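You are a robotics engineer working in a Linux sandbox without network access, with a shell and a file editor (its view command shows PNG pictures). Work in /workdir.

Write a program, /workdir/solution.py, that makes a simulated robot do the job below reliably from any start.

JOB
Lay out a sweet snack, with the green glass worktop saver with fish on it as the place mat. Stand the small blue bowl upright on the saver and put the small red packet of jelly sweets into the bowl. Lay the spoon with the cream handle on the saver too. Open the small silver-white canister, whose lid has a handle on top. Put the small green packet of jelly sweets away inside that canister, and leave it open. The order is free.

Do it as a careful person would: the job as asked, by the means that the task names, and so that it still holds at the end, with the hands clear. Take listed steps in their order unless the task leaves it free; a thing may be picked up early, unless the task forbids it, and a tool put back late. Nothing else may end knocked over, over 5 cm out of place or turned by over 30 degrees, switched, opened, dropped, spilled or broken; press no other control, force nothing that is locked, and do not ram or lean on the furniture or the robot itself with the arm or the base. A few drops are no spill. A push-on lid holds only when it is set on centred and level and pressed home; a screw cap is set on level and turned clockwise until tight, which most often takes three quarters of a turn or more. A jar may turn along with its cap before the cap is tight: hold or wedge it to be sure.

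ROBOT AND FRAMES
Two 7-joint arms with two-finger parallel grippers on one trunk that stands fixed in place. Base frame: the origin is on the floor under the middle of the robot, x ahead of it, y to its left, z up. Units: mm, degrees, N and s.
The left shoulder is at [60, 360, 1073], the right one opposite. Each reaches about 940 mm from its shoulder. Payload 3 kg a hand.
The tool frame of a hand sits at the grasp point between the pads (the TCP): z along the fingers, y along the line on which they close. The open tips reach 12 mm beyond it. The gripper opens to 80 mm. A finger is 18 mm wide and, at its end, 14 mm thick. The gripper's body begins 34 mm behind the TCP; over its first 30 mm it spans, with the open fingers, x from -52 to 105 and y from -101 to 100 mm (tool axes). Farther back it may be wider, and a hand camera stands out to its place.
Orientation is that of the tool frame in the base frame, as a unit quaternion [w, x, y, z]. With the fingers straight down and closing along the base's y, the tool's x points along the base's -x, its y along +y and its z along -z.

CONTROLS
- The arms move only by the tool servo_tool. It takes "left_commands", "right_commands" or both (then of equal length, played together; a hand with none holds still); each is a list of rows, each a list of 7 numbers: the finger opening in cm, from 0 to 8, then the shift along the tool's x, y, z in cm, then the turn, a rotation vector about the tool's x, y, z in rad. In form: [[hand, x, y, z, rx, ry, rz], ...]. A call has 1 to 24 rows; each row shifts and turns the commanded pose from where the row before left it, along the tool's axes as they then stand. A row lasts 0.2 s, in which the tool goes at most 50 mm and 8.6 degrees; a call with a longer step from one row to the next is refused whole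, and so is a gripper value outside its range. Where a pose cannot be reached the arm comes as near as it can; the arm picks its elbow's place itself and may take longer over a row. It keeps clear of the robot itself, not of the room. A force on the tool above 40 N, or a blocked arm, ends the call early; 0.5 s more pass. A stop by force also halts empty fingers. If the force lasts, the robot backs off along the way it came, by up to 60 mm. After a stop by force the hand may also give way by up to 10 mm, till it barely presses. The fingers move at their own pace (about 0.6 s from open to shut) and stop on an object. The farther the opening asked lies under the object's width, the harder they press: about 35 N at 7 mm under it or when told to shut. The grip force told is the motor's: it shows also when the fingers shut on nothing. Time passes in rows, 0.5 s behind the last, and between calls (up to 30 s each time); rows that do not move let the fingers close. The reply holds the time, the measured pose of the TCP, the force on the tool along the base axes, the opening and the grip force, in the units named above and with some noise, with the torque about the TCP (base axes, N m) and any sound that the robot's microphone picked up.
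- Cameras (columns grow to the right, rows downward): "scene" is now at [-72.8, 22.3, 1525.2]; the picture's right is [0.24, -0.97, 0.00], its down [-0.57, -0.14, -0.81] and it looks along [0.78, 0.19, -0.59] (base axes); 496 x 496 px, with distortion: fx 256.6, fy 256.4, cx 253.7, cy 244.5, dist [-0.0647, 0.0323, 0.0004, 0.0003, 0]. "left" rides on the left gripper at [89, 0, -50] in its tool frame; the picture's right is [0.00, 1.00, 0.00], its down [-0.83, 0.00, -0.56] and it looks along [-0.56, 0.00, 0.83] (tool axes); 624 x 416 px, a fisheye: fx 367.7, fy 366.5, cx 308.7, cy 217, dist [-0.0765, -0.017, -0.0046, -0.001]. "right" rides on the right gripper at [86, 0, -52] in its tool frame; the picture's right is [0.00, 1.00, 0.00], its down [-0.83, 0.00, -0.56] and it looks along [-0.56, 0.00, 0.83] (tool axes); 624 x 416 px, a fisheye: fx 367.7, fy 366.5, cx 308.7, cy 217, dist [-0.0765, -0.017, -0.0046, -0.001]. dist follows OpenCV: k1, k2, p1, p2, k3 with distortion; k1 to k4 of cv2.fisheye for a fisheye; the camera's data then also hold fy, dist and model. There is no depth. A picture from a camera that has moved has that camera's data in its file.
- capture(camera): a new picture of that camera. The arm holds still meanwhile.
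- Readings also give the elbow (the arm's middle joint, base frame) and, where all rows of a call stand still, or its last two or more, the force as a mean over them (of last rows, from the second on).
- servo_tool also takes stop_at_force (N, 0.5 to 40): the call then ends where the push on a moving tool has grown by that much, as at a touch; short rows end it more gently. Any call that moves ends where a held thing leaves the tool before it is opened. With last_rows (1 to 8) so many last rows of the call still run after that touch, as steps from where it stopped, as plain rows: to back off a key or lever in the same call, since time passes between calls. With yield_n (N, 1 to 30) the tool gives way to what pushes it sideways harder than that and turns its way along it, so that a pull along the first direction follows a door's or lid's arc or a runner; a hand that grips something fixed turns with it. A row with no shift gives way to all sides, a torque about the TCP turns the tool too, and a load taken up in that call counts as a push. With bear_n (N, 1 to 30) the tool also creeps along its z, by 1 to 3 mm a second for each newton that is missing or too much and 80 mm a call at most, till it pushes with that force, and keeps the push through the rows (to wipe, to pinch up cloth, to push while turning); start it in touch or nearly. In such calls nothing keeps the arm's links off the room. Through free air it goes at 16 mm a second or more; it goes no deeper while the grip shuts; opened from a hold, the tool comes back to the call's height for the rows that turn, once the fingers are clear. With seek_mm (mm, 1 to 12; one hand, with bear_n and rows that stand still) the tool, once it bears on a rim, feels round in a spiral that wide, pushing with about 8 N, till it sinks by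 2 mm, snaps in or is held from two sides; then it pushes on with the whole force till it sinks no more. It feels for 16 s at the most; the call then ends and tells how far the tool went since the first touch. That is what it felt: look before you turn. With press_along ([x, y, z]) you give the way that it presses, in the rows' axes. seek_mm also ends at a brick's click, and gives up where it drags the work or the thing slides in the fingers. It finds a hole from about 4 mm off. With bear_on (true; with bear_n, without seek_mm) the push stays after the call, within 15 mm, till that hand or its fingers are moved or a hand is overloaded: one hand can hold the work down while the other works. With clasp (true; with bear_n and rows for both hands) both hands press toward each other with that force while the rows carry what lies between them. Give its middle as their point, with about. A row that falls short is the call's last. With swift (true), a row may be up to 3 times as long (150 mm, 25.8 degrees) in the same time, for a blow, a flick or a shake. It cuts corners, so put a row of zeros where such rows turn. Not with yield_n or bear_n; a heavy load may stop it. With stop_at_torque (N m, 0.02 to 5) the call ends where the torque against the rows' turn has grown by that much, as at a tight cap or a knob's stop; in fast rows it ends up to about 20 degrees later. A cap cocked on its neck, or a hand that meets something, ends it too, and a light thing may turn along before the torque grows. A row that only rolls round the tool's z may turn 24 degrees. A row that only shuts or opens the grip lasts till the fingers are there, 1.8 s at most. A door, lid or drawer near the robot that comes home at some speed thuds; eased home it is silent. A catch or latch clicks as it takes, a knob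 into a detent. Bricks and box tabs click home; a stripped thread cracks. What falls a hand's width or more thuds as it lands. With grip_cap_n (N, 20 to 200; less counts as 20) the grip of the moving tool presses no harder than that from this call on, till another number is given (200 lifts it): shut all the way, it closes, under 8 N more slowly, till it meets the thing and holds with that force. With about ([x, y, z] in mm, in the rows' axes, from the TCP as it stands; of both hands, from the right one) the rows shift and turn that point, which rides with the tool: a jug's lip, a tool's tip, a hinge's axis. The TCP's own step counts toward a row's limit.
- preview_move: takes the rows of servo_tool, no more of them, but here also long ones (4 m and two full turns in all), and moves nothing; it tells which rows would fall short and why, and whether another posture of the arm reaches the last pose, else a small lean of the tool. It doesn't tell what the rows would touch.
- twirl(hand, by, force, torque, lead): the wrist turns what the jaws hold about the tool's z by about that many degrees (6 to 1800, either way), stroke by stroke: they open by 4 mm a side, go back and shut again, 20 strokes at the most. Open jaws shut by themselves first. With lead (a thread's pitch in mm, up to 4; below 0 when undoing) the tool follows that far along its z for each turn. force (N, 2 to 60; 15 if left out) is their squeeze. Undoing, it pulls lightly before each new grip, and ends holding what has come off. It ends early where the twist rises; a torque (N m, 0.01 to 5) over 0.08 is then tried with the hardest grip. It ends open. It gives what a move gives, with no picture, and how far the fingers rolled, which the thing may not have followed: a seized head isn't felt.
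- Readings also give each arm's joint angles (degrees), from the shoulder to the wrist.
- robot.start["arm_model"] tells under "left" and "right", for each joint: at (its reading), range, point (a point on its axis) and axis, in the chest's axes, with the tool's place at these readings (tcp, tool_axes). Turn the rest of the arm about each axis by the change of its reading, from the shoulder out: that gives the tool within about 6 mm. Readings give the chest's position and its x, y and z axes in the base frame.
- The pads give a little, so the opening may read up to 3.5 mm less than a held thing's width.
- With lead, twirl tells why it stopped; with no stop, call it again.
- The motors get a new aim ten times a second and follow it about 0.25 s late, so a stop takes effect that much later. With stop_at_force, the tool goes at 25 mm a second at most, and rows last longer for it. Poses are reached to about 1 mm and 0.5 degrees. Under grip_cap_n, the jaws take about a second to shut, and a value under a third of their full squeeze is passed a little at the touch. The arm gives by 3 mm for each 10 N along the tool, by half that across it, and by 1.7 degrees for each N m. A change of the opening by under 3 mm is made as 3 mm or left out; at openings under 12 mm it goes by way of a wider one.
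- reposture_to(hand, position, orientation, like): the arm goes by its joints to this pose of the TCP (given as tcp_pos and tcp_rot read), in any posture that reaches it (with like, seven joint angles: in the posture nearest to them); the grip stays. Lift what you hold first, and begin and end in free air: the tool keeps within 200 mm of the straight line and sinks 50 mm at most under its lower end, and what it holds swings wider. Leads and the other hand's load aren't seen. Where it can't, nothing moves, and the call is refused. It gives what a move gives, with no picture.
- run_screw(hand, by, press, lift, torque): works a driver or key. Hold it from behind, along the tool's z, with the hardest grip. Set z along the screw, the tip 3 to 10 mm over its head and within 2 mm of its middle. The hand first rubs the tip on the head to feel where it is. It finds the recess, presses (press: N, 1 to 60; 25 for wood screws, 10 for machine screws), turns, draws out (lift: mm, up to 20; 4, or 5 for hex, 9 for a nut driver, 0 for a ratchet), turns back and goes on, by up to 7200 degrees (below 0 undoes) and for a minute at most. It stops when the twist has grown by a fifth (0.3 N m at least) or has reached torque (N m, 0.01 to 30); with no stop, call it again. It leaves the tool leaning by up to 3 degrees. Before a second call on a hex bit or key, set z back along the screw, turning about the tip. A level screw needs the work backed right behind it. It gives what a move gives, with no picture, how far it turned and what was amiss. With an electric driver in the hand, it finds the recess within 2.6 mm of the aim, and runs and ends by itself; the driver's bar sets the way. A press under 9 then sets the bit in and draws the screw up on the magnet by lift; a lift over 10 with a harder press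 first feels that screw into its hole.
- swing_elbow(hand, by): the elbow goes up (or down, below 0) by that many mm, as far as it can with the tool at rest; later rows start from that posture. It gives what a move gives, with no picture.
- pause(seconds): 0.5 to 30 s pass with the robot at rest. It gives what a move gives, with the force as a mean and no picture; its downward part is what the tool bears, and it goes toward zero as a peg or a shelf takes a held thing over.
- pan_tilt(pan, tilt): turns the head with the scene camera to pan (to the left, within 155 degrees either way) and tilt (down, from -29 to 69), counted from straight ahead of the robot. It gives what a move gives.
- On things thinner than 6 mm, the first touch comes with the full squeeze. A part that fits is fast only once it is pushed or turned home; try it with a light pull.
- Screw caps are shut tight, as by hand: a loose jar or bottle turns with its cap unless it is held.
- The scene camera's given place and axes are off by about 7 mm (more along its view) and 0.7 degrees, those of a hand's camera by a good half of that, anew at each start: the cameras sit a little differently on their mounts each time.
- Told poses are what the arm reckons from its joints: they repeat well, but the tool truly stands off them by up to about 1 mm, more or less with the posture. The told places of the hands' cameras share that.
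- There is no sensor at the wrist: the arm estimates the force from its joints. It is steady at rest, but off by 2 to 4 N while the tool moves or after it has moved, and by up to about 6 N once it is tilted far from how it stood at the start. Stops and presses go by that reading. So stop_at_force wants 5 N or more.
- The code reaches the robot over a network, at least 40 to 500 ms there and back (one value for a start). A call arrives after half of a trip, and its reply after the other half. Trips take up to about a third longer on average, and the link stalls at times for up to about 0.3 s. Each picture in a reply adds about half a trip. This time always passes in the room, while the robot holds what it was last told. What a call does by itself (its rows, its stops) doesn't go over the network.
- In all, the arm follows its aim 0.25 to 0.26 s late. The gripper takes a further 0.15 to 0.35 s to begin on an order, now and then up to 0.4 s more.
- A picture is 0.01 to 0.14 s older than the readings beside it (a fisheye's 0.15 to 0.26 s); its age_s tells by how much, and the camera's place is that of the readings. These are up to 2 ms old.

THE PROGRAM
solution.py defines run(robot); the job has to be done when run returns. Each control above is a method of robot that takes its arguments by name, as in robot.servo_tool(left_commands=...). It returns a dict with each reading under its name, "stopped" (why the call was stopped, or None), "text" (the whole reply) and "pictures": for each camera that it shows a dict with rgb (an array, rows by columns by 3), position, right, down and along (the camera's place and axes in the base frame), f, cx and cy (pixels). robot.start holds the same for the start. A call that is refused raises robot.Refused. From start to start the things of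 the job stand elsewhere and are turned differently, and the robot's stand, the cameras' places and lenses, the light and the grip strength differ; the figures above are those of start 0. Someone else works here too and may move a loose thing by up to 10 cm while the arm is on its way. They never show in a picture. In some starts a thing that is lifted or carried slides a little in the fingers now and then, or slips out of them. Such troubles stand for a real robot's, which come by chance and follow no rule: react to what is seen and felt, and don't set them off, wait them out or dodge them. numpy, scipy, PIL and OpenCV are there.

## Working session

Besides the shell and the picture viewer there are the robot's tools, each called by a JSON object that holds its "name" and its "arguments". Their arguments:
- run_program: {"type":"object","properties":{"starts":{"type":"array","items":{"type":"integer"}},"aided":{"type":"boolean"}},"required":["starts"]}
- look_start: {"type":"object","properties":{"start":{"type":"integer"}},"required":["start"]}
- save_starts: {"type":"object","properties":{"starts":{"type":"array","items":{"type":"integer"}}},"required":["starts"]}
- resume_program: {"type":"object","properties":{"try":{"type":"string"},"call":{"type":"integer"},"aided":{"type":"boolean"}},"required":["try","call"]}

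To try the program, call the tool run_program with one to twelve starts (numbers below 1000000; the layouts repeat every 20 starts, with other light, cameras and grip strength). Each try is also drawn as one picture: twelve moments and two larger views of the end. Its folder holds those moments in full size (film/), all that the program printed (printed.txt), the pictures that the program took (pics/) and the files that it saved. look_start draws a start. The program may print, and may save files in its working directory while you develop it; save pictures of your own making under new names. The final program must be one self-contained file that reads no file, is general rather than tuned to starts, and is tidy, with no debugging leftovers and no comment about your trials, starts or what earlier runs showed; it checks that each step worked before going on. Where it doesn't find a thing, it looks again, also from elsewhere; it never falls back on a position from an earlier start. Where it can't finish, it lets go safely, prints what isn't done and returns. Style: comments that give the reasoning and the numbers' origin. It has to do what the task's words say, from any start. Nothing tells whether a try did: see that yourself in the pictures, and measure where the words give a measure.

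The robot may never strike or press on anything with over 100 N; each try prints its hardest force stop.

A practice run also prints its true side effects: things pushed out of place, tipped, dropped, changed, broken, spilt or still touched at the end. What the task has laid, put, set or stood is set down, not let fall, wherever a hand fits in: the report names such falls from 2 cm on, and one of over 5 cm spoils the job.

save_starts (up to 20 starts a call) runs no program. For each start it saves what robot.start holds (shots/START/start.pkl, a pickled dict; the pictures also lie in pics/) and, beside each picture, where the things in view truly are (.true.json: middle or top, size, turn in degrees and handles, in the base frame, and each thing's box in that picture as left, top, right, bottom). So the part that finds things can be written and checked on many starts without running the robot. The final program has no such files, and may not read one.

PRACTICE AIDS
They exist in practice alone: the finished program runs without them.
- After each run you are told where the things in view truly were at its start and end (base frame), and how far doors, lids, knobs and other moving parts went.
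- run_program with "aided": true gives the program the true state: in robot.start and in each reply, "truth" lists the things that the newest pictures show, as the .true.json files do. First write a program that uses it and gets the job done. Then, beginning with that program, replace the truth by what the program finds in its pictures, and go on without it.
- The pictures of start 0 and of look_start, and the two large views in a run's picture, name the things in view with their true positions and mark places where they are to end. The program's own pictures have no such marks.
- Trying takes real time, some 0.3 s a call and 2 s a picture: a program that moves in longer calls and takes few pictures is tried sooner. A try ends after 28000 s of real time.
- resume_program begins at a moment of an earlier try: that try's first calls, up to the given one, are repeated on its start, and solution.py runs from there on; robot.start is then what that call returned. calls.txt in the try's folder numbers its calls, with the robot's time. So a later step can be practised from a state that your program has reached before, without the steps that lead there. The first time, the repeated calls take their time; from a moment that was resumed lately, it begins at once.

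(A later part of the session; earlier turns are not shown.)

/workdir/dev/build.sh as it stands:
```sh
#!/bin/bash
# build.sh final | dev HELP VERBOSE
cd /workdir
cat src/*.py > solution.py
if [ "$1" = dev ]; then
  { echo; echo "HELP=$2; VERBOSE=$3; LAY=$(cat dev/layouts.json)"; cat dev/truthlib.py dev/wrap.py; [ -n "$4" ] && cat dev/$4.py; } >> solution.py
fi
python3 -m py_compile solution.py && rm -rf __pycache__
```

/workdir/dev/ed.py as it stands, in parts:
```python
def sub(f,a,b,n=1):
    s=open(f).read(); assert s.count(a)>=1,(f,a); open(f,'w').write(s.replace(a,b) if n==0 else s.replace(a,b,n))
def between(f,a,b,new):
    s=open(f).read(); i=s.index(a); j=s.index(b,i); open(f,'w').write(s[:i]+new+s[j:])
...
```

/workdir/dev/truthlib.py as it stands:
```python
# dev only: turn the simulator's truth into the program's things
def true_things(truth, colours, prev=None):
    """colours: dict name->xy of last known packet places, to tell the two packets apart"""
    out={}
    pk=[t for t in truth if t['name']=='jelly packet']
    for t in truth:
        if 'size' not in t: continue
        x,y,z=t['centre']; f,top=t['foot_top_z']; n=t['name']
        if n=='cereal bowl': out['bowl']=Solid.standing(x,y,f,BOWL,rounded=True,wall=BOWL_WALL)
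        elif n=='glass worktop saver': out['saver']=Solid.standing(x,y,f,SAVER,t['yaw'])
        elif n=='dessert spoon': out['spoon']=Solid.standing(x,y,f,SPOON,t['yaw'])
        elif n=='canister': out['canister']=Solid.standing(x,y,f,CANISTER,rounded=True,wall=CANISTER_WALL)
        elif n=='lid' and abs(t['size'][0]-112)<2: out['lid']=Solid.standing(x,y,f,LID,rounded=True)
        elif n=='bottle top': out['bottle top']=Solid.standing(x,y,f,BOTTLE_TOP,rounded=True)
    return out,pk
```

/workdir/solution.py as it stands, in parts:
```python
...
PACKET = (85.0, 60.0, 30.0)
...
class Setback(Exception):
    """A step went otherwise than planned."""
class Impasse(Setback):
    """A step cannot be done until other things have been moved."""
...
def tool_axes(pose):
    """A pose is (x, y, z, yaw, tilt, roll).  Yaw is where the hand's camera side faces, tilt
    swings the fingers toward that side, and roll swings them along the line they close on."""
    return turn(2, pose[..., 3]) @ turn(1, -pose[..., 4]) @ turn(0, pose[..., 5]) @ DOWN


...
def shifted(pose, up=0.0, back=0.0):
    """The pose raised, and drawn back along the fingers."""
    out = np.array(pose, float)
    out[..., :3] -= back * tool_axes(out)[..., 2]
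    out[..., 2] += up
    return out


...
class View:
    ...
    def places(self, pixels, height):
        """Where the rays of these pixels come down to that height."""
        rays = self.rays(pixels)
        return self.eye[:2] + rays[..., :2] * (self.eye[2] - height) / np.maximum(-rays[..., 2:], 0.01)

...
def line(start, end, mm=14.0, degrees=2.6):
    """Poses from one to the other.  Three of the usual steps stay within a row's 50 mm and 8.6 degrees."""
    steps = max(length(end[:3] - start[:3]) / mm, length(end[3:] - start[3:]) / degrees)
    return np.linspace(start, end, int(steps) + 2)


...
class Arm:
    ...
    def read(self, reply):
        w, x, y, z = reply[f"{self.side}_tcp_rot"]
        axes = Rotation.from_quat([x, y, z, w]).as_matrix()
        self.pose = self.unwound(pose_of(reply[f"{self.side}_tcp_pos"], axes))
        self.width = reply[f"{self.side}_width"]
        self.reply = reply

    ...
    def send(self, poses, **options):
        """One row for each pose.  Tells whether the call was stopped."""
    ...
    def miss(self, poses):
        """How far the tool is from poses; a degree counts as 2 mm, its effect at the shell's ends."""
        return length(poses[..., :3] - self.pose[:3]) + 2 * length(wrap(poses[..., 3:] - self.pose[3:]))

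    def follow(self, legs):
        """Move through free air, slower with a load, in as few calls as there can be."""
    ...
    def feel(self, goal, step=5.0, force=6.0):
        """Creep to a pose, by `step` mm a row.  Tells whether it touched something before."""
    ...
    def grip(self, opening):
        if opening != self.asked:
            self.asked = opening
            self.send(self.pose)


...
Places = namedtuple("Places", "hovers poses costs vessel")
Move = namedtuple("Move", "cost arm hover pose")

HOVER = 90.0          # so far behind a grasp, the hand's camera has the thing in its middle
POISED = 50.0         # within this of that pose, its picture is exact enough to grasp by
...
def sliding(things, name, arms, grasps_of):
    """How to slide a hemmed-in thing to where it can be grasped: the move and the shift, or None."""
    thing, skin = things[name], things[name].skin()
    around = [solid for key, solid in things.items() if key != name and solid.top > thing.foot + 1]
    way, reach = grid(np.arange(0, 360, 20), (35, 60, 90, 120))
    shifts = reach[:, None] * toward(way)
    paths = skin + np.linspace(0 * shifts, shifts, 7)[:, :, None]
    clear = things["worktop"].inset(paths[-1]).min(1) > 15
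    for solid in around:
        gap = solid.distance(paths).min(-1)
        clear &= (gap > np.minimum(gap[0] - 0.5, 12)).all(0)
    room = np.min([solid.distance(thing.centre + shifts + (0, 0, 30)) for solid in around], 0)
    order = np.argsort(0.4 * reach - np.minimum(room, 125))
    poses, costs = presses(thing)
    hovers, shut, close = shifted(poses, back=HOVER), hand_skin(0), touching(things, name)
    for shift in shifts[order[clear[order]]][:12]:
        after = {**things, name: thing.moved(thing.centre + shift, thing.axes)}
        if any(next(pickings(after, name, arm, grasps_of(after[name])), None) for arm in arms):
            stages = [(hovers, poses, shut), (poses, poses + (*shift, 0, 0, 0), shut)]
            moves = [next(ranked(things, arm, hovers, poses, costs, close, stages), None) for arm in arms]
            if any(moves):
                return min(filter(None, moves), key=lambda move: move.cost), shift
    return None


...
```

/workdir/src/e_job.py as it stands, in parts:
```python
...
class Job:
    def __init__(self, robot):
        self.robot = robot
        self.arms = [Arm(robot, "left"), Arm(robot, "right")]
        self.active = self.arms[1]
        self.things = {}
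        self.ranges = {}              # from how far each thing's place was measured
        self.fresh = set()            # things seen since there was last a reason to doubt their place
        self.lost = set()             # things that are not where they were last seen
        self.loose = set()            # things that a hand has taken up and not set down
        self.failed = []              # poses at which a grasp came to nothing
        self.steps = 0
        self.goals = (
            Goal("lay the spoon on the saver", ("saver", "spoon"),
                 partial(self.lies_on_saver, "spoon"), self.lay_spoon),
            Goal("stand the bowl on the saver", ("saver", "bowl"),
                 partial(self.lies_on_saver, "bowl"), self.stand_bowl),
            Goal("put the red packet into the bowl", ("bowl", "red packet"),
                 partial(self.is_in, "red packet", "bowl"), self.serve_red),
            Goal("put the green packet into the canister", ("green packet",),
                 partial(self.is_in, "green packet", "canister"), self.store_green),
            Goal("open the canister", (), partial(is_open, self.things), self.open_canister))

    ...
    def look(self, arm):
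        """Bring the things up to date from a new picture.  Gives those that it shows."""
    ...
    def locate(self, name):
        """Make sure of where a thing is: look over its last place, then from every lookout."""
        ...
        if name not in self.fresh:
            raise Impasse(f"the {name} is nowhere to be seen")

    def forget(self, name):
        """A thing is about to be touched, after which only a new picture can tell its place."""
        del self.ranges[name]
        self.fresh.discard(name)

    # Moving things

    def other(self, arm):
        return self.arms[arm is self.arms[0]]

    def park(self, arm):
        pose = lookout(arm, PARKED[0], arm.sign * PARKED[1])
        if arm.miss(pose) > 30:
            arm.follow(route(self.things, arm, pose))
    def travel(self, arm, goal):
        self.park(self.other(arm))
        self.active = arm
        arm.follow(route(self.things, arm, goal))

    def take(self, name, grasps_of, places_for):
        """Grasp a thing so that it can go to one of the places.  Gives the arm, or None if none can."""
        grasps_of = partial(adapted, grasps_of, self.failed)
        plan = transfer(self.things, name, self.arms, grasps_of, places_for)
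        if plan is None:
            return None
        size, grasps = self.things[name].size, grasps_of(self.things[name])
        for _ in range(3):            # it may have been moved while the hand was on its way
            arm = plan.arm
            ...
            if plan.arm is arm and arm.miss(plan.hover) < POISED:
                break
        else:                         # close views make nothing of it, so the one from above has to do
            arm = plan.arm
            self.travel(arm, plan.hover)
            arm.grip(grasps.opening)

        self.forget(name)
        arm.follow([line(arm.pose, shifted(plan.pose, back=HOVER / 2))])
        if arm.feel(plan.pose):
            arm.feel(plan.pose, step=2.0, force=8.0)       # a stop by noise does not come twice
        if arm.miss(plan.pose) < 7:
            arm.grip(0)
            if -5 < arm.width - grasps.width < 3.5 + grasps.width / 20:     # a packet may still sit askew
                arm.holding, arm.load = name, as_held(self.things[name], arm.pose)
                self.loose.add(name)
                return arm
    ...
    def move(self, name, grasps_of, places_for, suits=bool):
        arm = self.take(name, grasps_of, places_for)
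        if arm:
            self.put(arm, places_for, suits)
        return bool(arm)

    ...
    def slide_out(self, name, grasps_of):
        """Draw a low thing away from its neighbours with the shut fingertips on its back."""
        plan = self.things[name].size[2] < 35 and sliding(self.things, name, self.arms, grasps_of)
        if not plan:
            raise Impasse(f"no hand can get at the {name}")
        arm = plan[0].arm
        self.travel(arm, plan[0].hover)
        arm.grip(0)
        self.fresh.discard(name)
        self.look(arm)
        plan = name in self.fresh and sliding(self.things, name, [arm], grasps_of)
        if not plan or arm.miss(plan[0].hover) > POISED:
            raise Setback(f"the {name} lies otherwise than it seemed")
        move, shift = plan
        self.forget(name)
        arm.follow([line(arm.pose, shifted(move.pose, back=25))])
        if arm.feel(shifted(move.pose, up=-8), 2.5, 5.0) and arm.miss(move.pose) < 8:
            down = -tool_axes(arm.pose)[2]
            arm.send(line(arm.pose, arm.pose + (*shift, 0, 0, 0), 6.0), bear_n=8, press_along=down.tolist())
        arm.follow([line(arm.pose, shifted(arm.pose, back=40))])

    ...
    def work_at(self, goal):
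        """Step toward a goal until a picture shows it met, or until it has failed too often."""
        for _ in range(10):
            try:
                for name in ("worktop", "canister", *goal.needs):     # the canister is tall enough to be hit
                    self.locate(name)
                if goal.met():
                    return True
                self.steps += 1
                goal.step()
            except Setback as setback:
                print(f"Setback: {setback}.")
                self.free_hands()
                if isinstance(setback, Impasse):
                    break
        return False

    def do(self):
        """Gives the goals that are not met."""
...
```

```bash
cd /workdir && for s in 20 21 24 27 28; do echo "== $s"; grep -E "TAKE|DROP|Setback|PUT|END|Not done|snack" runs/013_start$s/printed.txt | cut -c1-150; done
```

```text
== 20
TAKE spoon ('left', array([628.6, -27.6, 924.7,  11.6,   0.1,   0.1]), 12.8) t 32.9
DROP spoon on red packet [607.  73. 964.] [651.  69. 925.]
Setback: dropped on purpose.
TAKE spoon ('left', array([630.3,  78.6, 954.4,  12.7,   0.3,   0.3]), 13.0) t 70.0
PUT spoon left [630.7 436.2 930.3 180.    0.3   0.1] foot 915.7 F [0.9, 1.1, 0.5]
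TAKE bowl ('left', array([799.1, 340.5, 958.7,  90.1,  -0.1, -21.3]), 6.4) t 108.0
PUT bowl left [572.4 245.1 965.6 119.5  -0.2 -21.3] foot 916.8 F [0.2, 2.4, -2.3]
TAKE red packet ('left', array([652. ,  71. , 931.7,  28.2,   0.1,  -0. ]), 59.6) t 148.1
DROP red packet on spoon [658. 443. 960.] [652. 438. 920.]
Setback: dropped on purpose.
TAKE red packet ('left', array([660.9, 444.3, 946.6,  59.5,   0.5,   0.1]), 61.4) t 180.2
PUT red packet left [691.4 279.4 961.3  60.    0.9  -0.1] foot 939.3 F [0.1, 0.6, 0.0]
TAKE green packet ('left', array([ 562.3, -143.8,  928.5,   46.2,   39.8,   -0.2]), 59.6) t 217.3
PUT green packet left [633.4  14.9 973.4  59.9 -50.   -0.1] foot 911.0 F [-0.1, 3.0, 2.0]
TAKE lid ('right', array([ 808.1,  -52.5, 1074.4,   -0. ,   28. ,    0.1]), 19.6) t 258.4
PUT lid right [ 652.  -118.9  952.2  -40.    27.9    0.1] foot 908.7 F [-0.5, 0.2, 1.4]
TAKE green packet ('right', array([632. ,  14.1, 991.4, -30.4,  22. ,  -0.2]), 29.7) t 290.5
DROP green packet on lid [ 633. -108. 1108.] [ 653. -117.  932.]
Setback: dropped on purpose.
TAKE green packet ('right', array([530.7, -47.5, 958.4, -31.9,  45.2,  -0. ]), 29.7) t 316.8
PUT green packet right [ 658.3   55.6  974.7 -180.4  -44.9   -0.4] foot 911.5 F [-0.9, -0.2, 1.5]
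TAKE green packet ('right', array([675.7,  57.8, 991.9,  -0.6,  21.9,  -0.1]), 29.7) t 358.9
PUT green packet right [ 813.5  -50.7 1024.2   10.1   22.     0.1] foot 942.2 F [-0.7, -0.2, -0.9]
The snack is laid out and the green packet is in the open canister.
END t 388.7 cpu 53.766251278
== 21
TAKE spoon ('left', array([599.7, -36. , 923.7,  90. ,  -0. ,   0.3]), 13.2) t 31.3
DROP spoon on red packet [ 626. -124.  965.] [ 640. -164.  925.]
Setback: dropped on purpose.
Setback: the left hand did not get hold of the spoon.
TAKE spoon ('right', array([ 620.2, -153. ,  955.8, -102.4,  -12.2,   -0.1]), 13.2) t 84.7
PUT spoon right [ 653.   168.6  934.8 -180.5  -12.5    0.1] foot 918.6 F [0.6, -0.9, 2.3]
TAKE bowl ('left', array([835.2, 281. , 958.1,  90.2,   0. , -21.1]), 6.4) t 119.0
PUT bowl left [626.3 290.  963.6  90.3   0.3 -21.5] foot 915.4 F [-0.3, -2.4, -1.6]
TAKE red packet ('left', array([ 642.4, -164.2,  931. ,  -15.3,   11.8,   -0.3]), 59.6) t 148.3
DROP red packet on bottle top [801. 107. 982.] [807. 102. 931.]
Setback: dropped on purpose.
TAKE red packet ('left', array([798.3, 108.7, 967.7, 148.4, -11.9,   0.2]), 60.0) t 181.7
Setback: the bowl is no longer there.
PUT red packet left [676.1 -92.1 931.9 159.8 -11.9  -0.1] foot 910.1 F [-0.4, -1.1, 2.8]
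TAKE red packet ('left', array([680. , -92.7, 930.6, -19.8,  12. ,  -0. ]), 59.6) t 221.3
PUT red packet left [698.4 294.5 957.4   9.8  12.2   0.3] foot 936.5 F [-1.4, -1.4, 1.1]
TAKE green packet None t 241.0
TAKE green packet ('right', array([ 786.1, -245.9,  931.5,  -88.9,   -0.2,    0. ]), 60.0) t 258.4
PUT green packet right [671.8 -62.9 931.5 -79.8  -0.2  -0.1] foot 909.9 F [-1.3, -1.0, 0.1]
TAKE green packet ('right', array([673. , -72.9, 927.3, -79.2,  39.9,  -0.6]), 60.0) t 287.7
PUT green packet right [676.8 -94.6 970.6 -80.5 -50.2  -0.4] foot 909.0 F [-0.4, -2.2, 0.5]
TAKE lid ('right', array([ 890. ,  -91. , 1075. ,   10. ,   41.9,    0.1]), 20.4) t 318.6
PUT lid right [ 762.6 -223.5  954.   -40.1   41.9   -0.1] foot 909.9 F [0.1, -0.3, 2.0]
TAKE green packet ('right', array([678.1, -91.7, 991.6,   9.2,  34. ,   0.1]), 29.6) t 348.0
DROP green packet on lid [ 776. -162. 1108.] [ 764. -225.  932.]
Setback: dropped on purpose.
TAKE green packet None t 355.4
TAKE green packet ('right', array([ 772.7, -123.3,  930.3, -135.3,    0.1,   -0. ]), 60.0) t 372.1
PUT green packet right [ 639.2 -104.6  930.4 -140.1    0.3    0. ] foot 909.9 F [-0.7, -1.1, 2.2]
TAKE green packet ('left', array([ 643. , -100.7,  927.1,   40.6,   44.7,   -0.1]), 60.0) t 410.2
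Setback: the green packet met something on its way down.
PUT green packet left [ 638.2 -105.5  925.1   40.3   44.8   -0. ] foot 907.9 F [1.3, -1.9, 3.4]
TAKE green packet ('left', array([654.8, -89.4, 928.2,  39.8,  45.2,   0.1]), 60.0) t 455.6
PUT green packet left [654.5 -89.2 970.3  80.  -44.9   0.1] foot 908.6 F [1.5, -2.4, 1.6]
TAKE green packet ('right', array([654.3, -92.6, 991.7, -10.5,  33.9,  -0. ]), 29.6) t 493.7
PUT green packet right [ 897.2  -90.3 1031.2   20.2   33.6   -0.4] foot 949.3 F [-0.3, -1.6, -0.9]
The snack is laid out and the green packet is in the open canister.
END t 518.3 cpu 78.163450565
== 24
TAKE spoon ('left', array([597.6, -73. , 926.9,  78.1,  24.1,  -0.2]), 13.0) t 36.0
DROP spoon on red packet [587. -57. 965.] [670. -62. 925.]
Setback: dropped on purpose.
TAKE spoon ('left', array([588.7, -77.6, 924.1,  96.6,  -0.1,   0.1]), 13.0) t 60.0
PUT spoon left [666.7 362.6 933.5   0.1   0.    0.1] foot 919.3 F [1.5, 1.8, 1.2]
TAKE bowl ('left', array([835.3, 270.5, 957.9,  90.1,  -0.1, -20.9]), 6.5) t 91.0
PUT bowl left [602.1 202.9 964.1  90.1  -0.1 -21.1] foot 916.2 F [-0.1, 0.4, -1.2]
TAKE red packet ('right', array([ 663.1, -128.4,  931.1,  -73.3,   23.8,   -0.1]), 59.8) t 123.1
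DROP red packet on green packet [739. -33. 976.] [772. -29. 925.]
Setback: dropped on purpose.
TAKE red packet ('left', array([739.8, -34.6, 961.3, 103.1, -12.2,  -0.3]), 59.7) t 152.6
PUT red packet left [671.6 204.7 960.   99.9 -12.   -0.2] foot 938.4 F [0.9, -0.9, -0.1]
TAKE green packet ('right', array([750.9, -24.1, 927.9, -16.8,  44.9,  -0. ]), 59.8) t 192.9
PUT green packet right [ 632.1  -95.1  973.9 -120.3  -45.1   -0.2] foot 910.9 F [1.9, 1.2, 0.7]
TAKE lid ('right', array([ 794.4, -171.8, 1072.4,   -0.5,   19.9,    0.2]), 19.3) t 234.6
PUT lid right [720.8  -3.4 951.2  20.3  20.    0.3] foot 909.7 F [-0.6, 0.2, 0.5]
TAKE green packet ('right', array([633.9, -92.9, 992. , -30.1,   8. ,   0. ]), 29.5) t 264.4
DROP green packet on lid [ 695.    8. 1108.] [722.  -3. 932.]
Setback: dropped on purpose.
TAKE green packet ('right', array([594.1,  43.4, 963.4, -27.5,  42.7,   8.6]), 31.0) t 288.3
PUT green packet right [ 593.4 -155.4  976.5  -79.5  -45.1    0.1] foot 914.6 F [1.8, 0.4, -0.6]
TAKE green packet ('right', array([ 590.1, -133. ,  992.3,  -80.1,    7.9,    0.2]), 29.5) t 324.1
PUT green packet right [ 794.5 -171.  1017.3    0.     8.3   -0.2] foot 934.8 F [-1.0, 0.6, -0.6]
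The snack is laid out and the green packet is in the open canister.
END t 357.6 cpu 44.469875295
== 27
TAKE spoon ('left', array([570.1, -95.6, 924.8,  79.6,   0.1,   0.1]), 12.6) t 36.7
DROP spoon on red packet [715. -29. 964.] [714. -51. 925.]
Setback: dropped on purpose.
TAKE spoon ('left', array([703.5, -56.8, 955.3,  65.4, -12.3,  -0. ]), 12.9) t 60.4
PUT spoon left [668.3 350.1 931.3 180.7 -12.5  -0.2] foot 915.7 F [0.9, -0.7, 2.2]
TAKE spoon ('left', array([665.6, 350.2, 930. ,   0.9,   0.2,  -0.3]), 12.9) t 98.5
PUT spoon left [668.8 350.9 930.2 180.1   0.    0.1] foot 915.9 F [1.0, -0.1, 0.3]
TAKE bowl ('left', array([835.4, 257.2, 957.7,  89.9,   0.1, -21.3]), 6.1) t 138.9
PUT bowl left [603.2 191.8 963.9  90.1   0.4 -21.3] foot 915.8 F [0.5, -0.7, -1.6]
TAKE red packet ('left', array([714. , -44.6, 931. ,  93.3, -12.1,  -0.2]), 59.8) t 177.1
DROP red packet on spoon [661. 370. 960.] [695. 353. 920.]
Setback: dropped on purpose.
TAKE red packet ('left', array([663.7, 376.7, 945. ,  62. ,  -4.3,  -2.3]), 59.8) t 207.7
PUT red packet left [676.2 197.7 962.5  60.   -0.1   0.1] foot 941.5 F [1.7, 0.7, 0.5]
TAKE green packet None t 227.3
TAKE green packet ('right', array([ 688. , -257.9,  930.9, -272.9,   11.8,    0.1]), 59.8) t 251.0
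PUT green packet right [ 669.7  -76.4  931.  -239.8   11.7    0.1] foot 910.0 F [-2.2, -0.6, 0.2]
TAKE green packet ('right', array([642.2, -34.9, 929. , -59.9,  45.2,   0.4]), 59.8) t 292.6
PUT green packet right [ 674.1  -53.3  971.8 -120.4  -45.    -0.2] foot 910.0 F [-2.0, 1.0, -0.7]
TAKE lid ('right', array([ 811.7, -186.4, 1073.8,    0.1,   19.9,    0.3]), 19.4) t 333.6
PUT lid right [ 632.3 -182.   953.1    0.2   19.9    0.2] foot 910.2 F [-1.6, -1.6, -0.3]
TAKE green packet ('right', array([678.8, -52.4, 991.9, -30.1,   8. ,   0.3]), 29.6) t 365.3
DROP green packet on lid [ 662. -154. 1107.] [ 632. -185.  932.]
Setback: dropped on purpose.
TAKE green packet ('left', array([713.9, -61.4, 928.4, 245.8,  40. ,  -0.3]), 59.8) t 401.0
PUT green packet left [695.2 -29.5 970.2 199.8 -50.   -0.1] foot 908.3 F [1.1, 0.5, 1.9]
TAKE green packet ('right', array([696.5, -30.4, 991.7, -70.7,   7.9,  -0. ]), 29.6) t 452.5
PUT green packet right [ 812.1 -187.5 1017.1    0.2    7.8   -0.1] foot 935.3 F [-0.4, -1.3, -0.3]
The snack is laid out and the green packet is in the open canister.
END t 486.7 cpu 63.581904444
== 28
TAKE spoon ('left', array([611.7,  39.6, 923.7,  94.6,   0. ,   0.3]), 13.3) t 32.4
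DROP spoon on red packet [667. -33. 965.] [710.  25. 925.]
Setback: dropped on purpose.
TAKE spoon ('left', array([671.8,  13.8, 958.2,  82. ,  13.3,   0.1]), 13.1) t 54.8
PUT spoon left [654.7 437.3 931.6 180.5  -0.1   0.1] foot 916.6 F [2.4, -1.2, 0.4]
TAKE bowl ('left', array([844.1, 345.3, 958.4,  90.4,   0.4, -21.2]), 5.8) t 88.3
DROP bowl on spoon [711. 412. 972.] [710. 435. 920.]
Setback: dropped on purpose.
TAKE bowl ('left', array([638.6, 427.3, 964.6,  89.6,  -0.4, -21.2]), 3.8) t 118.5
PUT bowl left [616.5 277.5 964.6  90.   -0.5 -21.2] foot 915.9 F [-0.3, -1.6, -1.1]
TAKE red packet ('left', array([712.2,  26.1, 931.8,  42.5,   0.1,   0.2]), 59.8) t 147.1
DROP red packet on spoon [679. 501. 960.] [678. 479. 920.]
Setback: dropped on purpose.
TAKE red packet ('left', array([678.3, 509.3, 943.1,  47.6,  -7.1,  -9. ]), 60.0) t 180.5
PUT red packet left [685.2 273.5 959.   49.7  -0.2   0.1] foot 938.2 F [1.5, -1.7, -0.1]
TAKE green packet ('left', array([ 739.8, -126.7,  929.5,   36.6,   45.3,   -0. ]), 62.4) t 212.1
PUT green packet left [706.9  10.1 972.1  80.1 -44.6  -0. ] foot 911.2 F [-1.1, 2.4, -1.9]
TAKE lid ('right', array([ 887.1,  -42.9, 1073.7,   20.3,   42.1,   -0.2]), 20.2) t 249.6
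PUT lid right [ 727.  -127.   952.7   19.8   42.4    0. ] foot 909.7 F [1.0, -3.3, 1.0]
TAKE green packet ('right', array([702.5,   7.6, 991.7, -11.1,  39.7,   0.1]), 30.1) t 281.8
DROP green packet on lid [ 723.  -95. 1108.] [ 727. -126.  932.]
Setback: dropped on purpose.
TAKE green packet ('left', array([752.4,   4.1, 927.5, 266.5,  39.8,  -0. ]), 63.2) t 311.1
PUT green packet left [725.7  47.8 974.5 220.7 -50.1   0.5] foot 906.5 F [0.8, -1.8, 0.9]
TAKE green packet ('right', array([727.6,  50.9, 991.3, -42.2,  40. ,   0.2]), 29.9) t 353.5
Setback: the green packet slipped out of the right hand.
TAKE green packet ('right', array([729.4,  52.1, 992.4, -41.7,  40. ,   0.2]), 29.9) t 370.9
PUT green packet right [ 888.3  -40.4 1035.4   19.7   39.6    0.1] foot 952.8 F [0.9, -2.5, -2.2]
The snack is laid out and the green packet is in the open canister.
END t 403.4 cpu 54.263873315
```

```bash
cd /workdir && cat dev/wrap.py | head -120; cat dev/ed.py
```

```text
# ======== development wrapper ========
import pickle, time
np.set_printoptions(suppress=True,linewidth=200,legacy='1.25')
class GiveUp(Exception): pass
class Spy:
    def __init__(s,r): s.r=r; s.start=r.start; s.Refused=r.Refused; s.n=0; s.truth=None; s.last=r.start
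    def capture(s,camera):
        rep=s.r.capture(camera=camera); s.n+=1; s.truth=rep.get('truth'); s.pic=rep['pictures'][camera]; s.cam=camera; return rep
    def servo_tool(s,**k):
        if s.last['time']>900 or time.process_time()>700: raise GiveUp
        rep=s.r.servo_tool(**k); s.n+=1; s.last=rep; a='left' if 'left_commands' in k else 'right'
        if rep['stopped'] or VERBOSE:
            print(f"   #{s.n} t{rep['time']:.0f} {a[0]} rows {len(k[a+'_commands'])} {'g' if 'stop_at_force' in k else ''} p {np.round(rep[a+'_tcp_pos'],1)} q {np.round(rep[a+'_joint angles']).astype(int)} w {rep[a+'_width']} F {rep[a+'_ft_force']} {(rep['stopped'] or '')[:110]}")
        return rep
    def reposture_to(s,**k):
        a=k['hand']
        try: rep=s.r.reposture_to(**k)
        except s.Refused as e: print('   REFUSED',e); raise
        s.n+=1; s.last=rep; print(f"   #{s.n} t{rep['time']:.0f} REPOSTURE {a} q {np.round(rep[a+'_joint angles']).astype(int)} {rep[a+'_tcp_pos']} {rep['stopped']}"); return rep
_sight=sightings; _run=run; _look=Job.look; _take=Job.take; _let=Job.let_go
PK={}
def tthings():
    if not SPY.truth: return {},[]
    th,pk=true_things(SPY.truth,None)
    if 'corner' not in PK:
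        for lay in LAY.values():
            if any(list(t['centre'][:2])==lay['red'] for t in SPY.start['truth'] if t['name']=='jelly packet'):
                PK['corner']=lay['corner']; PK['red packet']=np.array([*lay['red'],925.])
                PK['green packet']=[np.array(t['centre']) for t in SPY.start['truth'] if t['name']=='jelly packet' and list(t['centre'][:2])!=lay['red']][0]
    for a in JOB.arms:
        if a.holding in PACKETS: PK[a.holding]=a.load.out_of(a.pose).centre
    from itertools import permutations
    best=min(permutations(PACKETS,len(pk)),key=lambda ns:sum(length(PK[n]-t['centre']) for n,t in zip(ns,pk)))
    for n,t in zip(best,pk):
        PK[n]=np.array(t['centre']); h=t['foot_top_z'][1]-t['foot_top_z'][0]
        th[n]=Solid(t['centre'],LIES[0 if h<55 else 1 if h<75 else 2],turn(2,t['yaw']+(90 if h>=75 else 0))); th[n].tilt=t['tilt']
    if 'canister' in th and 'lid' not in th and not PK.get('off'):
        th['lid']=Solid.standing(*th['canister'].centre[:2],1031,LID,rounded=True)
    return th,pk
def sightings(view,known,held,lost,loose):
    t0=time.process_time(); th,_=tthings(); arm=[a for a in JOB.arms if a.side==SPY.cam][0]
    if held=='lid': PK['off']=True
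    dump=lambda d:{n:(o.centre,o.size,o.axes,o.rounded,o.wall) for n,o in d.items()}
    rec=dict(pic=SPY.pic,pose=arm.pose,width=arm.width,shift=arm.camera_shift,held=held,lost=set(lost),loose=set(loose),known=dump(known),load=dump({'l':arm.load}) if held else None,truth=dump(th),raw=SPY.truth,corner=PK.get('corner'))
    found=_sight(view,known,held,lost,loose); rec['found']=dump(found); pickle.dump(rec,open(f'view{SPY.n:03d}.pkl','wb'))
    msg=[]
    if 'worktop' in found: msg.append(f"corner {found['worktop'].corners().min(0)[:2]} vs {PK.get('corner')}")
    if HELP and 'worktop' not in known and th: found.update(fixtures(*PK['corner']))
    for n in ('saver','bowl','spoon','red packet','green packet','lid','canister','bottle top','jar'):
        f,t=found.get(n),th.get(n)
        if n==held:
            if t is not None: msg.append(f"HELD {n} {(arm.load.out_of(arm.pose).centre-t.centre).round()} tilt {[r['tilt'] for r in SPY.truth if r['centre']==t.centre.round().tolist()]}")
            continue
        bad=f is None
        if f is not None and t is not None:
            e=f.centre-t.centre; ey=0 if f.rounded else wrap(f.yaw-t.yaw) if n=='spoon' else wrap(2*(f.yaw-t.yaw))/2
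            bad=length(e)>14 or (abs(ey)>12 and f.size[2]<80) or (f.size!=t.size).any()
            if n in PACKETS and f.rounded: bad=length(e[:2])>35
            msg.append(f"{n[:5]}{'!!' if bad else ''} {e[0]:.0f},{e[1]:.0f}"+(f",z{e[2]:.0f}" if abs(e[2])>2 else '')+('' if f.rounded else f" {ey:.0f}d"))
        elif f is not None: msg.append(f"{n[:5]} at {f.centre.round().astype(int)}"+('' if f.rounded else f' {f.yaw:.0f}d'))
        if HELP and bad and t is not None and (f is not None or n not in JOB.fresh or (held and n in('bowl','canister'))):
            uv=view.pixels(t.centre)
            if f is not None or (abs(uv-view.MIDDLE)<(330,200)).all(): found[n]=t; msg.append(f'[{n[:5]} given]')
    print(f" LOOK #{SPY.n} {arm.side[0]} {arm.pose.round().astype(int)} cpu {time.process_time()-t0:.1f}: "+' | '.join(msg))
    return found
def take(self,name,*a):
    arm=_take(self,name,*a); print('TAKE',name,arm and (arm.side,arm.pose.round(1),arm.width),'t',SPY.last['time']); return arm
def let_go(self,arm,opening):
    print('PUT',arm.holding,arm.side,arm.pose.round(1),'foot',round(arm.load.out_of(arm.pose).foot,1),'F',SPY.last[arm.side+'_ft_force'])
    if arm.holding in PACKETS: PK[arm.holding]=arm.load.out_of(arm.pose).centre
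    _let(self,arm,opening)
Job.take=take; Job.let_go=let_go; _init=Job.__init__
def init(self,robot):
    global JOB; JOB=self; _init(self,robot)
Job.__init__=init
def run(robot):
    global SPY; SPY=Spy(robot)
    with suppress(GiveUp): _run(SPY)
    print('END t',SPY.last['time'],'cpu',time.process_time())
def sub(f,a,b,n=1):
    s=open(f).read(); assert s.count(a)>=1,(f,a); open(f,'w').write(s.replace(a,b) if n==0 else s.replace(a,b,n))
def between(f,a,b,new):
    s=open(f).read(); i=s.index(a); j=s.index(b,i); open(f,'w').write(s[:i]+new+s[j:])
H,S,A,P,J=[f'/workdir/src/{x}.py' for x in('a_head','b_see','c_arm','d_plan','e_job')]
```

```bash
cd /workdir && grep -n -A14 "TAKE red packet ('left', array(\[798.3" runs/013_start21/printed.txt | cut -c1-230; echo; grep -n -B4 -A16 "t 410.2" runs/013_start21/printed.txt | cut -c1-230; echo;  grep -n -A12 "t 60.4" runs/013_start27/printed.txt | cut -c1-230
```

```text
32:TAKE red packet ('left', array([798.3, 108.7, 967.7, 148.4, -11.9,   0.2]), 60.0) t 181.7
33- LOOK #86 l [ 699  295 1016  150  -12    0] cpu 0.2: spoon 1,2 -0d | HELD red packet [-1.  1. -0.] tilt [0]
34- LOOK #88 l [ 759  260 1047  150  -12    0] cpu 0.4: spoon!! 15,4 3d | HELD red packet [-0.  2.  0.] tilt [0]
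35- LOOK #90 l [ 794  239 1137  150  -12    0] cpu 0.2: HELD red packet [-0.  1.  0.] tilt [0] | bottl -2,3
36-Setback: the bowl is no longer there.
37- LOOK #92 l [674 -92 958 160 -12   0] cpu 0.1: HELD red packet [ 0.  1. -0.] tilt [0]
38-   #94 t199 l rows 16 g p [676.1 -92.1 931.9] q [ 28  42  12  81 -16  47  25] w 60.0 F [-0.4, -1.1, 2.8] stopped in row 13 (left hand): the force on the tool changed by as much as was asked; the commanded pose now l
39-PUT red packet left [676.1 -92.1 931.9 159.8 -11.9  -0.1] foot 910.1 F [-0.4, -1.1, 2.8]
40- LOOK #99 l [ 648  294 1281    9   42    0] cpu 1.5: saver 5,1 1d | bowl 4,2 | spoon 8,0 -0d | red p 7,-2 -1d | lid 8,-4 | canis 8,-4 | bottl 6,1 | jar at [993 158 985]
41- LOOK #101 l [ 667  -89 1020  -21   12    0] cpu 0.8: spoon 5,-2 3d | red p 4,-0 0d
42-TAKE red packet ('left', array([680. , -92.7, 930.6, -19.8,  12. ,  -0. ]), 59.6) t 221.3
43- LOOK #106 l [ 697  294 1016   10   12    0] cpu 0.4: bowl 4,3 | HELD red packet [4. 2. 0.] tilt [0]
44-   #109 t234 l rows 5 g p [698.4 294.5 957.4] q [  -4   19   11  115  -12   36 -155] w 59.6 F [-1.4, -1.4, 1.1] stopped in row 3 (left hand): the force on the tool changed by as much as was asked; the commanded pose now li
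45-PUT red packet left [698.4 294.5 957.4   9.8  12.2   0.3] foot 936.5 F [-1.4, -1.4, 1.1]
46- LOOK #114 l [ 648  296 1280    9   42    0] cpu 0.6: saver 6,1 0d | bowl 5,2 | spoon 9,0 0d | red p 5,2,z-7 | lid 9,-5 | canis 9,-5 | bottl 7,0 | jar at [994 157 985]

75-   #180 t382 r rows 16 g p [ 639.2 -104.6  930.4] q [  9  25  16 108  -9  49 -10] w 60.0 F [-0.7, -1.1, 2.2] stopped in row 13 (right hand): the force on the tool changed by as much as was asked; the commanded pose now 
76-PUT green packet right [ 639.2 -104.6  930.4 -140.1    0.3    0. ] foot 909.9 F [-0.7, -1.1, 2.2]
77- LOOK #185 r [ 605  -91 1280    2   42    0] cpu 0.9: saver 3,0 -0d | bowl 3,-1 | spoon 4,3 1d | red p 3,-1,z-7 | green 1,2 0d | lid 1,1 | canis 2,1 | bottl 1,0
78- LOOK #189 l [ 595 -142  991   40   45    0] cpu 0.7: green 2,3 0d | lid 5,-1
79:TAKE green packet ('left', array([ 643. , -100.7,  927.1,   40.6,   44.7,   -0.1]), 60.0) t 410.2
80- LOOK #195 l [654 -91 997  80 -45   0] cpu 0.2: HELD green packet [-0. -5. 24.] tilt [90]
81-   #197 t420 l rows 16 g p [654.5 -89.4 997. ] q [-121  -40  140   87   77   70 -108] w 59.6 F [-0.1, -1.9, -1.0] stopped in row 3 (left hand): the force on the tool changed by as much as was asked; the commanded pose now li
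82-   #198 t422 l rows 20 g p [654.5 -89.1 996.9] q [-121  -41  140   87   78   70 -108] w 59.6 F [-0.1, -1.1, -0.4] stopped in row 4 (left hand): the force on the tool changed by as much as was asked; the commanded pose now li
83-Setback: the green packet met something on its way down.
84- LOOK #201 l [ 638 -105  955   40   45   -1] cpu 0.3: HELD green packet [-14. -12.  11.] tilt [26]
85-   #203 t433 l rows 16 g p [ 638.2 -105.5  925.1] q [-89 -70 113  81  18  55 -99] w 59.6 F [1.3, -1.9, 3.4] stopped in row 13 (left hand): the force on the tool changed by as much as was asked; the commanded pose now l
86-PUT green packet left [ 638.2 -105.5  925.1   40.3   44.8   -0. ] foot 907.9 F [1.3, -1.9, 3.4]
87-   #208 t443 REPOSTURE left q [  36    8    8   91  -33   50 -130] [603.0, -92.4, 1279.8] None
88- LOOK #209 l [ 603  -92 1280   -8   42    0] cpu 0.9: saver 4,-2 -1d | bowl 4,-3 | spoon 7,1 2d | red p 4,-3,z-7 | green 5,-0 -0d | lid 6,-1 | canis 7,1 | bottl 4,0 | jar at [996 163 985]
89- LOOK #211 l [ 608 -132  992   40   45    0] cpu 0.9: green 2,2 -0d | lid 2,0
90-TAKE green packet ('left', array([654.8, -89.4, 928.2,  39.8,  45.2,   0.1]), 60.0) t 455.6
91- LOOK #217 l [654 -90 996  80 -45   0] cpu 0.2: HELD green packet [ 1. -0. -2.] tilt [90]
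92-   #219 t468 l rows 16 g p [654.5 -89.2 970.3] q [  3  40  34  91  32  43 -94] w 60.0 F [1.5, -2.4, 1.6] stopped in row 13 (left hand): the force on the tool changed by as much as was asked; the commanded pose now l
93-PUT green packet left [654.5 -89.2 970.3  80.  -44.9   0.1] foot 908.6 F [1.5, -2.4, 1.6]
94- LOOK #224 l [ 604  -93 1280   -8   42    0] cpu 1.3: saver 3,-4 -0d | bowl 3,-4 | spoon 6,0 2d | red p 3,-4,z-7 | green 5,0 78d | lid 6,-1 | canis 7,1 | bottl 4,0 | jar at [994 163 985]
95- LOOK #228 r [ 608  -85 1065  -10   34    0] cpu 1.0: spoon 5,1 3d | green 1,0 78d | lid 1,-2 | bottl 1,-1

9:TAKE spoon ('left', array([703.5, -56.8, 955.3,  65.4, -12.3,  -0. ]), 12.9) t 60.4
10- LOOK #27 l [667 350 956 181 -12   0] cpu 0.1: HELD spoon [49.  1.  0.] tilt [0]
11-   #29 t74 l rows 16 g p [668.3 350.1 931.3] q [ 22  17 -20 124  11  28  -6] w 12.9 F [0.9, -0.7, 2.2] stopped in row 13 (left hand): the force on the tool changed by as much as was asked; the commanded pose now l
12-PUT spoon left [668.3 350.1 931.3 180.7 -12.5  -0.2] foot 915.7 F [0.9, -0.7, 2.2]
13- LOOK #35 l [ 640  351 1281   12   42    0] cpu 1.5: saver 1,3 0d | bowl 1,4 | spoon -1,1 0d | red p 4,3 1d | bottl at [802  82 931] | jar at [988 137 985]
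14- LOOK #38 l [ 664  352 1020    1    0    0] cpu 0.3: spoon 1,-0 -0d
15-TAKE spoon ('left', array([665.6, 350.2, 930. ,   0.9,   0.2,  -0.3]), 12.9) t 98.5
16- LOOK #44 l [668 351 954 180   0   0] cpu 0.2: HELD spoon [-1.  1.  0.] tilt []
17-   #46 t114 l rows 16 g p [668.8 350.9 930.2] q [ 52  34 -57 112  35  54 -22] w 12.9 F [1.0, -0.1, 0.3] stopped in row 13 (left hand): the force on the tool changed by as much as was asked; the commanded pose now l
18-PUT spoon left [668.8 350.9 930.2 180.1   0.    0.1] foot 915.9 F [1.0, -0.1, 0.3]
19- LOOK #52 l [ 642  352 1280   12   42    0] cpu 1.5: saver 1,4 0d | bowl 1,4 | spoon 3,2 1d | red p 4,3 1d | bottl at [802  83 931] | jar at [988 137 985]
20- LOOK #55 l [ 806  257 1042   90    0  -21] cpu 0.3: bowl -1,3
21-TAKE bowl ('left', array([835.4, 257.2, 957.7,  89.9,   0.1, -21.3]), 6.1) t 138.9
```

```bash
cd /workdir && cp -r src old/src_1540 && cat > /tmp/e1.py <<'EOF'
exec(open('/workdir/dev/ed.py').read())
sub(P,'''Move = namedtuple("Move", "cost arm hover pose")
''','''Move = namedtuple("Move", "cost arm hover pose")
Slide = namedtuple("Slide", (*Move._fields, "shift"))
''')
sub(P,'''"""How to slide a hemmed-in thing to where it can be grasped: the move and the shift, or None."""''',
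      '''"""How to slide a hemmed-in thing to where it can be grasped, or None."""''')
sub(P,'''return min(filter(None, moves), key=lambda move: move.cost), shift''','''return Slide(*min(filter(None, moves), key=lambda move: move.cost), shift)''')
between(J,'''    def take(self, name''','''        arm.follow([line(arm.pose, shifted(plan.pose, back=HOVER / 2))])''','''    def poise(self, name, planner, opening):
        """Bring a hand before a thing.  Gives the move that is to follow, or None if there is none.

        The thing may have been moved while the hand was on its way, so the move is planned anew from a
        close view.  If three of those make nothing of the thing, the view from above has to do.
        """
        plan, size = planner(), self.things[name].size
        if plan is None:
            return None
        for check in (True, True, True, False):
            arm = plan.arm
            self.travel(arm, plan.hover)
            arm.grip(opening)
            if check:
                self.fresh.discard(name)
                self.look(arm)
                self.locate(name)
                plan = planner() if (self.things[name].size == size).all() else None
                if plan is None:
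                    raise Setback(f"the {name} lies otherwise than it seemed")
            if plan.arm is arm and arm.miss(plan.hover) < POISED:
                break
        del self.ranges[name]         # once it has been touched, only a new picture can tell its place
        self.fresh.discard(name)
        return plan

    def take(self, name, grasps_of, places_for):
        """Grasp a thing so that it can go to one of the places.  Gives the arm, or None if none can."""
        grasps_of = partial(adapted, grasps_of, self.failed)
        grasps = grasps_of(self.things[name])
        plan = self.poise(name, partial(transfer, self.things, name, self.arms, grasps_of, places_for), grasps.opening)
        if plan is None:
            return None
        arm = plan.arm
''')
between(J,'''    def forget(self, name):''','''    # Moving things''','')
between(J,'''        plan = self.things[name].size[2] < 35 and sliding''','''        arm.follow([line(arm.pose, shifted(arm.pose, back=40))])''','''        low = self.things[name].size[2] <= PACKET[2]
        plan = low and self.poise(name, partial(sliding, self.things, name, self.arms, grasps_of), 0)
        if not plan:
            raise Impasse(f"no hand can get at the {name}")
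        arm = plan.arm
        arm.follow([line(arm.pose, shifted(plan.pose, back=25))])
        if arm.feel(shifted(plan.pose, up=-8), 2.5, 5.0) and arm.miss(plan.pose) < 8:
            down = -tool_axes(arm.pose)[2]
            arm.send(line(arm.pose, arm.pose + (*plan.shift, 0, 0, 0), 6.0), bear_n=8, press_along=down.tolist())
''')
sub(J,'''                for name in ("worktop", "canister", *goal.needs):     # the canister is tall enough to be hit
''','''                for name in ("worktop", "saver", "canister", *goal.needs):     # every plan reckons with the first three
''')
sub(J,'("saver", "spoon"),\n                 partial','("spoon",), partial')
sub(J,'("saver", "bowl"),\n                 partial','("bowl",), partial')
EOF
python3 /tmp/e1.py && grep -n "forget" -r src dev/*.py; sed -n 26,40p src/e_job.py; dev/build.sh final; awk 'length>120' solution.py; cat dev/mock.py | head -80; cat dev/mocks.py
```

```text
        self.lost = set()             # things that are not where they were last seen
        self.loose = set()            # things that a hand has taken up and not set down
        self.failed = []              # poses at which a grasp came to nothing
        self.steps = 0
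        self.goals = (
            Goal("lay the spoon on the saver", ("spoon",), partial(self.lies_on_saver, "spoon"), self.lay_spoon),
            Goal("stand the bowl on the saver", ("bowl",), partial(self.lies_on_saver, "bowl"), self.stand_bowl),
            Goal("put the red packet into the bowl", ("bowl", "red packet"),
                 partial(self.is_in, "red packet", "bowl"), self.serve_red),
            Goal("put the green packet into the canister", ("green packet",),
                 partial(self.is_in, "green packet", "canister"), self.store_green),
            Goal("open the canister", (), partial(is_open, self.things), self.open_canister))

    # Looking

"""kinematic stand-in: perfect sight, rigid grasp, touch by height"""
exec(open('/workdir/dev/layouts.py').read().split("if __name__")[0])
exec(open('/workdir/dev/truthlib.py').read())
import time
LAY=json.load(open('/workdir/dev/layouts.json'))
def world_of(s):
    th,pk=true_things(truth(s),None)
    for t in pk:
        n='red packet' if list(t['centre'][:2])==LAY[str(s%20)]['red'] else 'green packet'
        th[n]=Solid.standing(*t['centre'][:2],TOP,PACKET,t['yaw'])
    c=th['canister'].centre; th['lid']=Solid.standing(c[0],c[1],1031,LID,rounded=True)
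    b=th['bowl'].centre; th['jar']=Solid.standing(b[0]+80,b[1]-120,TOP,JAR,rounded=True)
    sv=th['saver'].centre; th.setdefault('bottle top',Solid.standing(sv[0]+110,sv[1]-170,916,BOTTLE_TOP,rounded=True))
    th.update(fixtures(*LAY[str(s%20)]['corner']))
    return th
class Abort(Exception): pass
class Mock:
    Refused=KeyError
    def __init__(m,s):
        m.start=pickle.load(open(f'/workdir/shots/{s}/start.pkl','rb')); m.w=world_of(s); m.t=0; m.pics=0; m.calls=0
        m.p={}; m.R={}; m.width={}; m.held={}; m.worst={}; m.hook=None
        for a in('left','right'):
            w,x,y,z=m.start[a+'_tcp_rot']; m.R[a]=Rotation.from_quat([x,y,z,w]).as_matrix(); m.p[a]=np.array(m.start[a+'_tcp_pos']); m.width[a]=80
    def pose(m,a):
        e=Rotation.from_matrix(m.R[a]@DOWN).as_euler('ZYX',degrees=True); return np.r_[m.p[a],e[0],-e[1],e[2]]
    def support(m,n):
        o=m.w[n]; h=np.r_[o.centre[:2],TOP]
        if n!='bowl' and m.w['bowl'].inset(h)>30: return m.w['bowl'].foot+BOWL_SEAT
        return TOP+6*(m.w['saver'].inset(h)>0)
    def servo_tool(m,stop_at_force=None,bear_n=None,press_along=None,**k):
        (key,rows),=k.items(); a=key.split('_')[0]; stopped=None; m.calls+=1; m.t+=0.8
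        assert 1<=len(rows)<=24
        for r in rows:
            r=np.array(r); assert length(r[1:4])<=5 and np.degrees(length(r[4:]))<=8.6,r
            m.t+=max(0.2,length(r[1:4])/2.5 if stop_at_force else 0)
            if bear_n:
                m.w[m.pressed].centre+=m.R[a]@r[1:4]*10
            m.p[a]=m.p[a]+m.R[a]@r[1:4]*10; m.R[a]=m.R[a]@Rotation.from_rotvec(r[4:]).as_matrix(); P=m.pose(a)
            if a in m.held:
                n,l=m.held[a]; m.w[n]=l.out_of(P)
                if r[0]>0:
                    o=m.w[n] if m.w[n].rounded else m.w[n].footed(np.eye(3)[2]); fall=o.foot-m.support(n); o.centre[2]-=fall; m.w[n]=o; del m.held[a]
                    m.log.append(f'put {n} {a[0]} {P.round()} fall {fall:.0f}')
                elif stop_at_force and m.w[n].foot<m.support(n): stopped='touch'; break
            if a not in m.held:
                m.width[a]=r[0]*10
                if r[0]==0 and stop_at_force:
                    hit=[n for n in('spoon','red packet','green packet') if m.w[n].distance(carried(hand_skin(0),P)).min()<0]
                    if hit: m.pressed=hit[0]; m.log.append(f'press {hit[0]} {a[0]} {P.round()}'); stopped='touch'; break
                elif r[0]==0 and len(rows)==1:
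                    for n in('spoon','red packet','green packet','lid','bowl'):
                        if m.w[n].distance(m.p[a])<10:
                            l=as_held(m.w[n],P); m.held[a]=(n,l); m.log.append(f'take {n} {a[0]} {P.round()}')
                            m.width[a]={'spoon':13,'lid':20,'bowl':6.5}.get(n) or l.size[np.abs(l.axes[1]).argmax()]; break
            if m.hook: m.hook(m,a)
        out={'stopped':stopped}
        for a in m.p:
            x,y,z,w=Rotation.from_matrix(m.R[a]).as_quat(); out.update({a+'_tcp_rot':[w,x,y,z],a+'_tcp_pos':m.p[a].tolist(),a+'_width':m.width[a],a+'_joint angles':[0]*7})
        return out
    def capture(m,camera): m.pics+=1; m.t+=0.5; return {'pictures':{camera:m.p[camera]}}
class View:
    def __init__(v,pic,*a): v.eye=pic+(0,0,90)
    def hide(v,s): pass
def mounting_error(*a): return np.zeros(3)
def sightings(view,known,held,lost,loose): return {n:o.moved(o.centre,o.axes) for n,o in M.w.items() if n!=held}
_route=route
def route(things,arm,goal):
    try: return _route(things,arm,goal)
    except Setback:
        goal=arm.unwound(goal); print('ROUTE',arm.side,arm.pose.round(),goal.round(),arm.holding)
        ob=without(things,arm.holding)
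        for h in(1100,1200,1300):
            ends=[shifted(e,up=max(h-e[2],0)) for e in(arm.pose,goal)]
            for nm,a,b in zip(('rise','cross','sink'),[arm.pose,*ends],[*ends,goal]):
                leg=arm.drawn_in(line(a,b)); g=gaps(ob,arm,leg,arm.skin())
                print('  ',h,nm,'strain',arm.strain(leg).max().round(2),{n:(g[0,i].round(),g[:,i].min().round(),g[-1,i].round()) for i,n in enumerate(ob) if g[:,i].min()<18})
        raise Abort
def disturb(m,name,rng,gap=10):
    o=m.w[name]
    for _ in range(200):
exec(open('/workdir/dev/mock.py').read().split("if __name__=='__main__':\n    np.set")[0])
def stack(s,seed):
    rng=np.random.default_rng(seed); m=Mock(s); w=m.w; arms=[Arm(m,'left'),Arm(m,'right')]
    name,base=[('spoon','red packet'),('spoon','green packet'),('red packet','green packet'),('red packet','bottle top'),('green packet','red packet'),('red packet','spoon')][seed%6]
    for _ in range(300):
        o=w[name]; c=w[base].centre+toward(rng.uniform(0,360))*rng.uniform(0,80)
        n=settled(Solid.standing(c[0],c[1],TOP,o.size,rng.uniform(0,360)),[x for x in without(w,name).values() if x.top<TOP+50])
        if n.centre[2]>TOP+o.size[2]/2+3 and w[base].distance(n.skin()).min()<2 and w['worktop'].inset(n.centre)>20 and all(w[k].distance(n.skin()).min()>2 for k in('canister','bowl','jar','scale')): break
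    w[name]=n; t=time.time()
    g=partial(adapted,spoon_grasps if name=='spoon' else level_grasps,[])
    p=transfer(w,name,arms,g,aside,1)
    sl=None if p else sliding(w,name,arms,spoon_grasps if name=='spoon' else level_grasps)
    print(s,name,'on',base,n.centre.round(),'lean',round(np.degrees(np.arccos(n.axes[2,2]))),p and (p.arm.side,p.pose.round()),'slide' if sl else '' if p else 'NONE',round(time.time()-t),flush=True)
np.set_printoptions(suppress=True,linewidth=200,legacy='1.25')
for i in range(int(sys.argv[1]),int(sys.argv[2])): stack(i%20,i)
```

```bash
cd /workdir && sed -n 80,140p dev/mock.py; cat dev/mockd.py; nproc
```

```text
    for _ in range(200):
        d=toward(rng.uniform(0,360))*rng.uniform(40,100); n=o.moved(o.centre+d,turn(2,rng.uniform(-30,30))@o.axes); sk=n.skin()
        if m.w['worktop'].inset(sk).min()>0 and all(b.distance(sk).min()>gap and n.distance(b.centre)>0 for k,b in m.w.items() if k not in(name,'worktop','counter')) and min(length(n.centre[:2]-(60,y)) for y in(360,-360))<880:
            m.w[name]=n; return
def go(s,seed=None,verbose=True):
    global M
    M=Mock(s); M.log=[]; t=time.time()
    if seed is not None:
        rng=np.random.default_rng(seed)
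        for n in('spoon','red packet','green packet'): disturb(M,n,rng)
    job=Job(M); fh=job.free_hands; cnt=[0]
    def free():
        cnt[0]+=1
        if cnt[0]>2: raise Abort
        fh()
    job.free_hands=free
    try: unmet=job.do()
    except Abort: unmet=[Goal('ABORT',0,0,0)]
    print(f'== {s} {seed} unmet',[g.words for g in unmet],f'sim {M.t:.0f}s calls {M.calls} pics {M.pics} cpu {time.time()-t:.0f}s takes',sum(l[0]=='t' for l in M.log),flush=True)
    if verbose: print('   '+'\n   '.join(M.log))
if __name__=='__main__':
    np.set_printoptions(suppress=True,linewidth=200,legacy='1.25')
    for s in sys.argv[1:]: go(int(s))
exec(open('/workdir/dev/mock.py').read().split("if __name__=='__main__':\n    np.set")[0])
np.set_printoptions(suppress=True,linewidth=200,legacy='1.25')
import signal
def alarm(*a): raise Abort
signal.signal(signal.SIGALRM,alarm)
for seed in range(int(sys.argv[1]),int(sys.argv[2])):
    signal.alarm(240); go(seed%20,seed)
2
```

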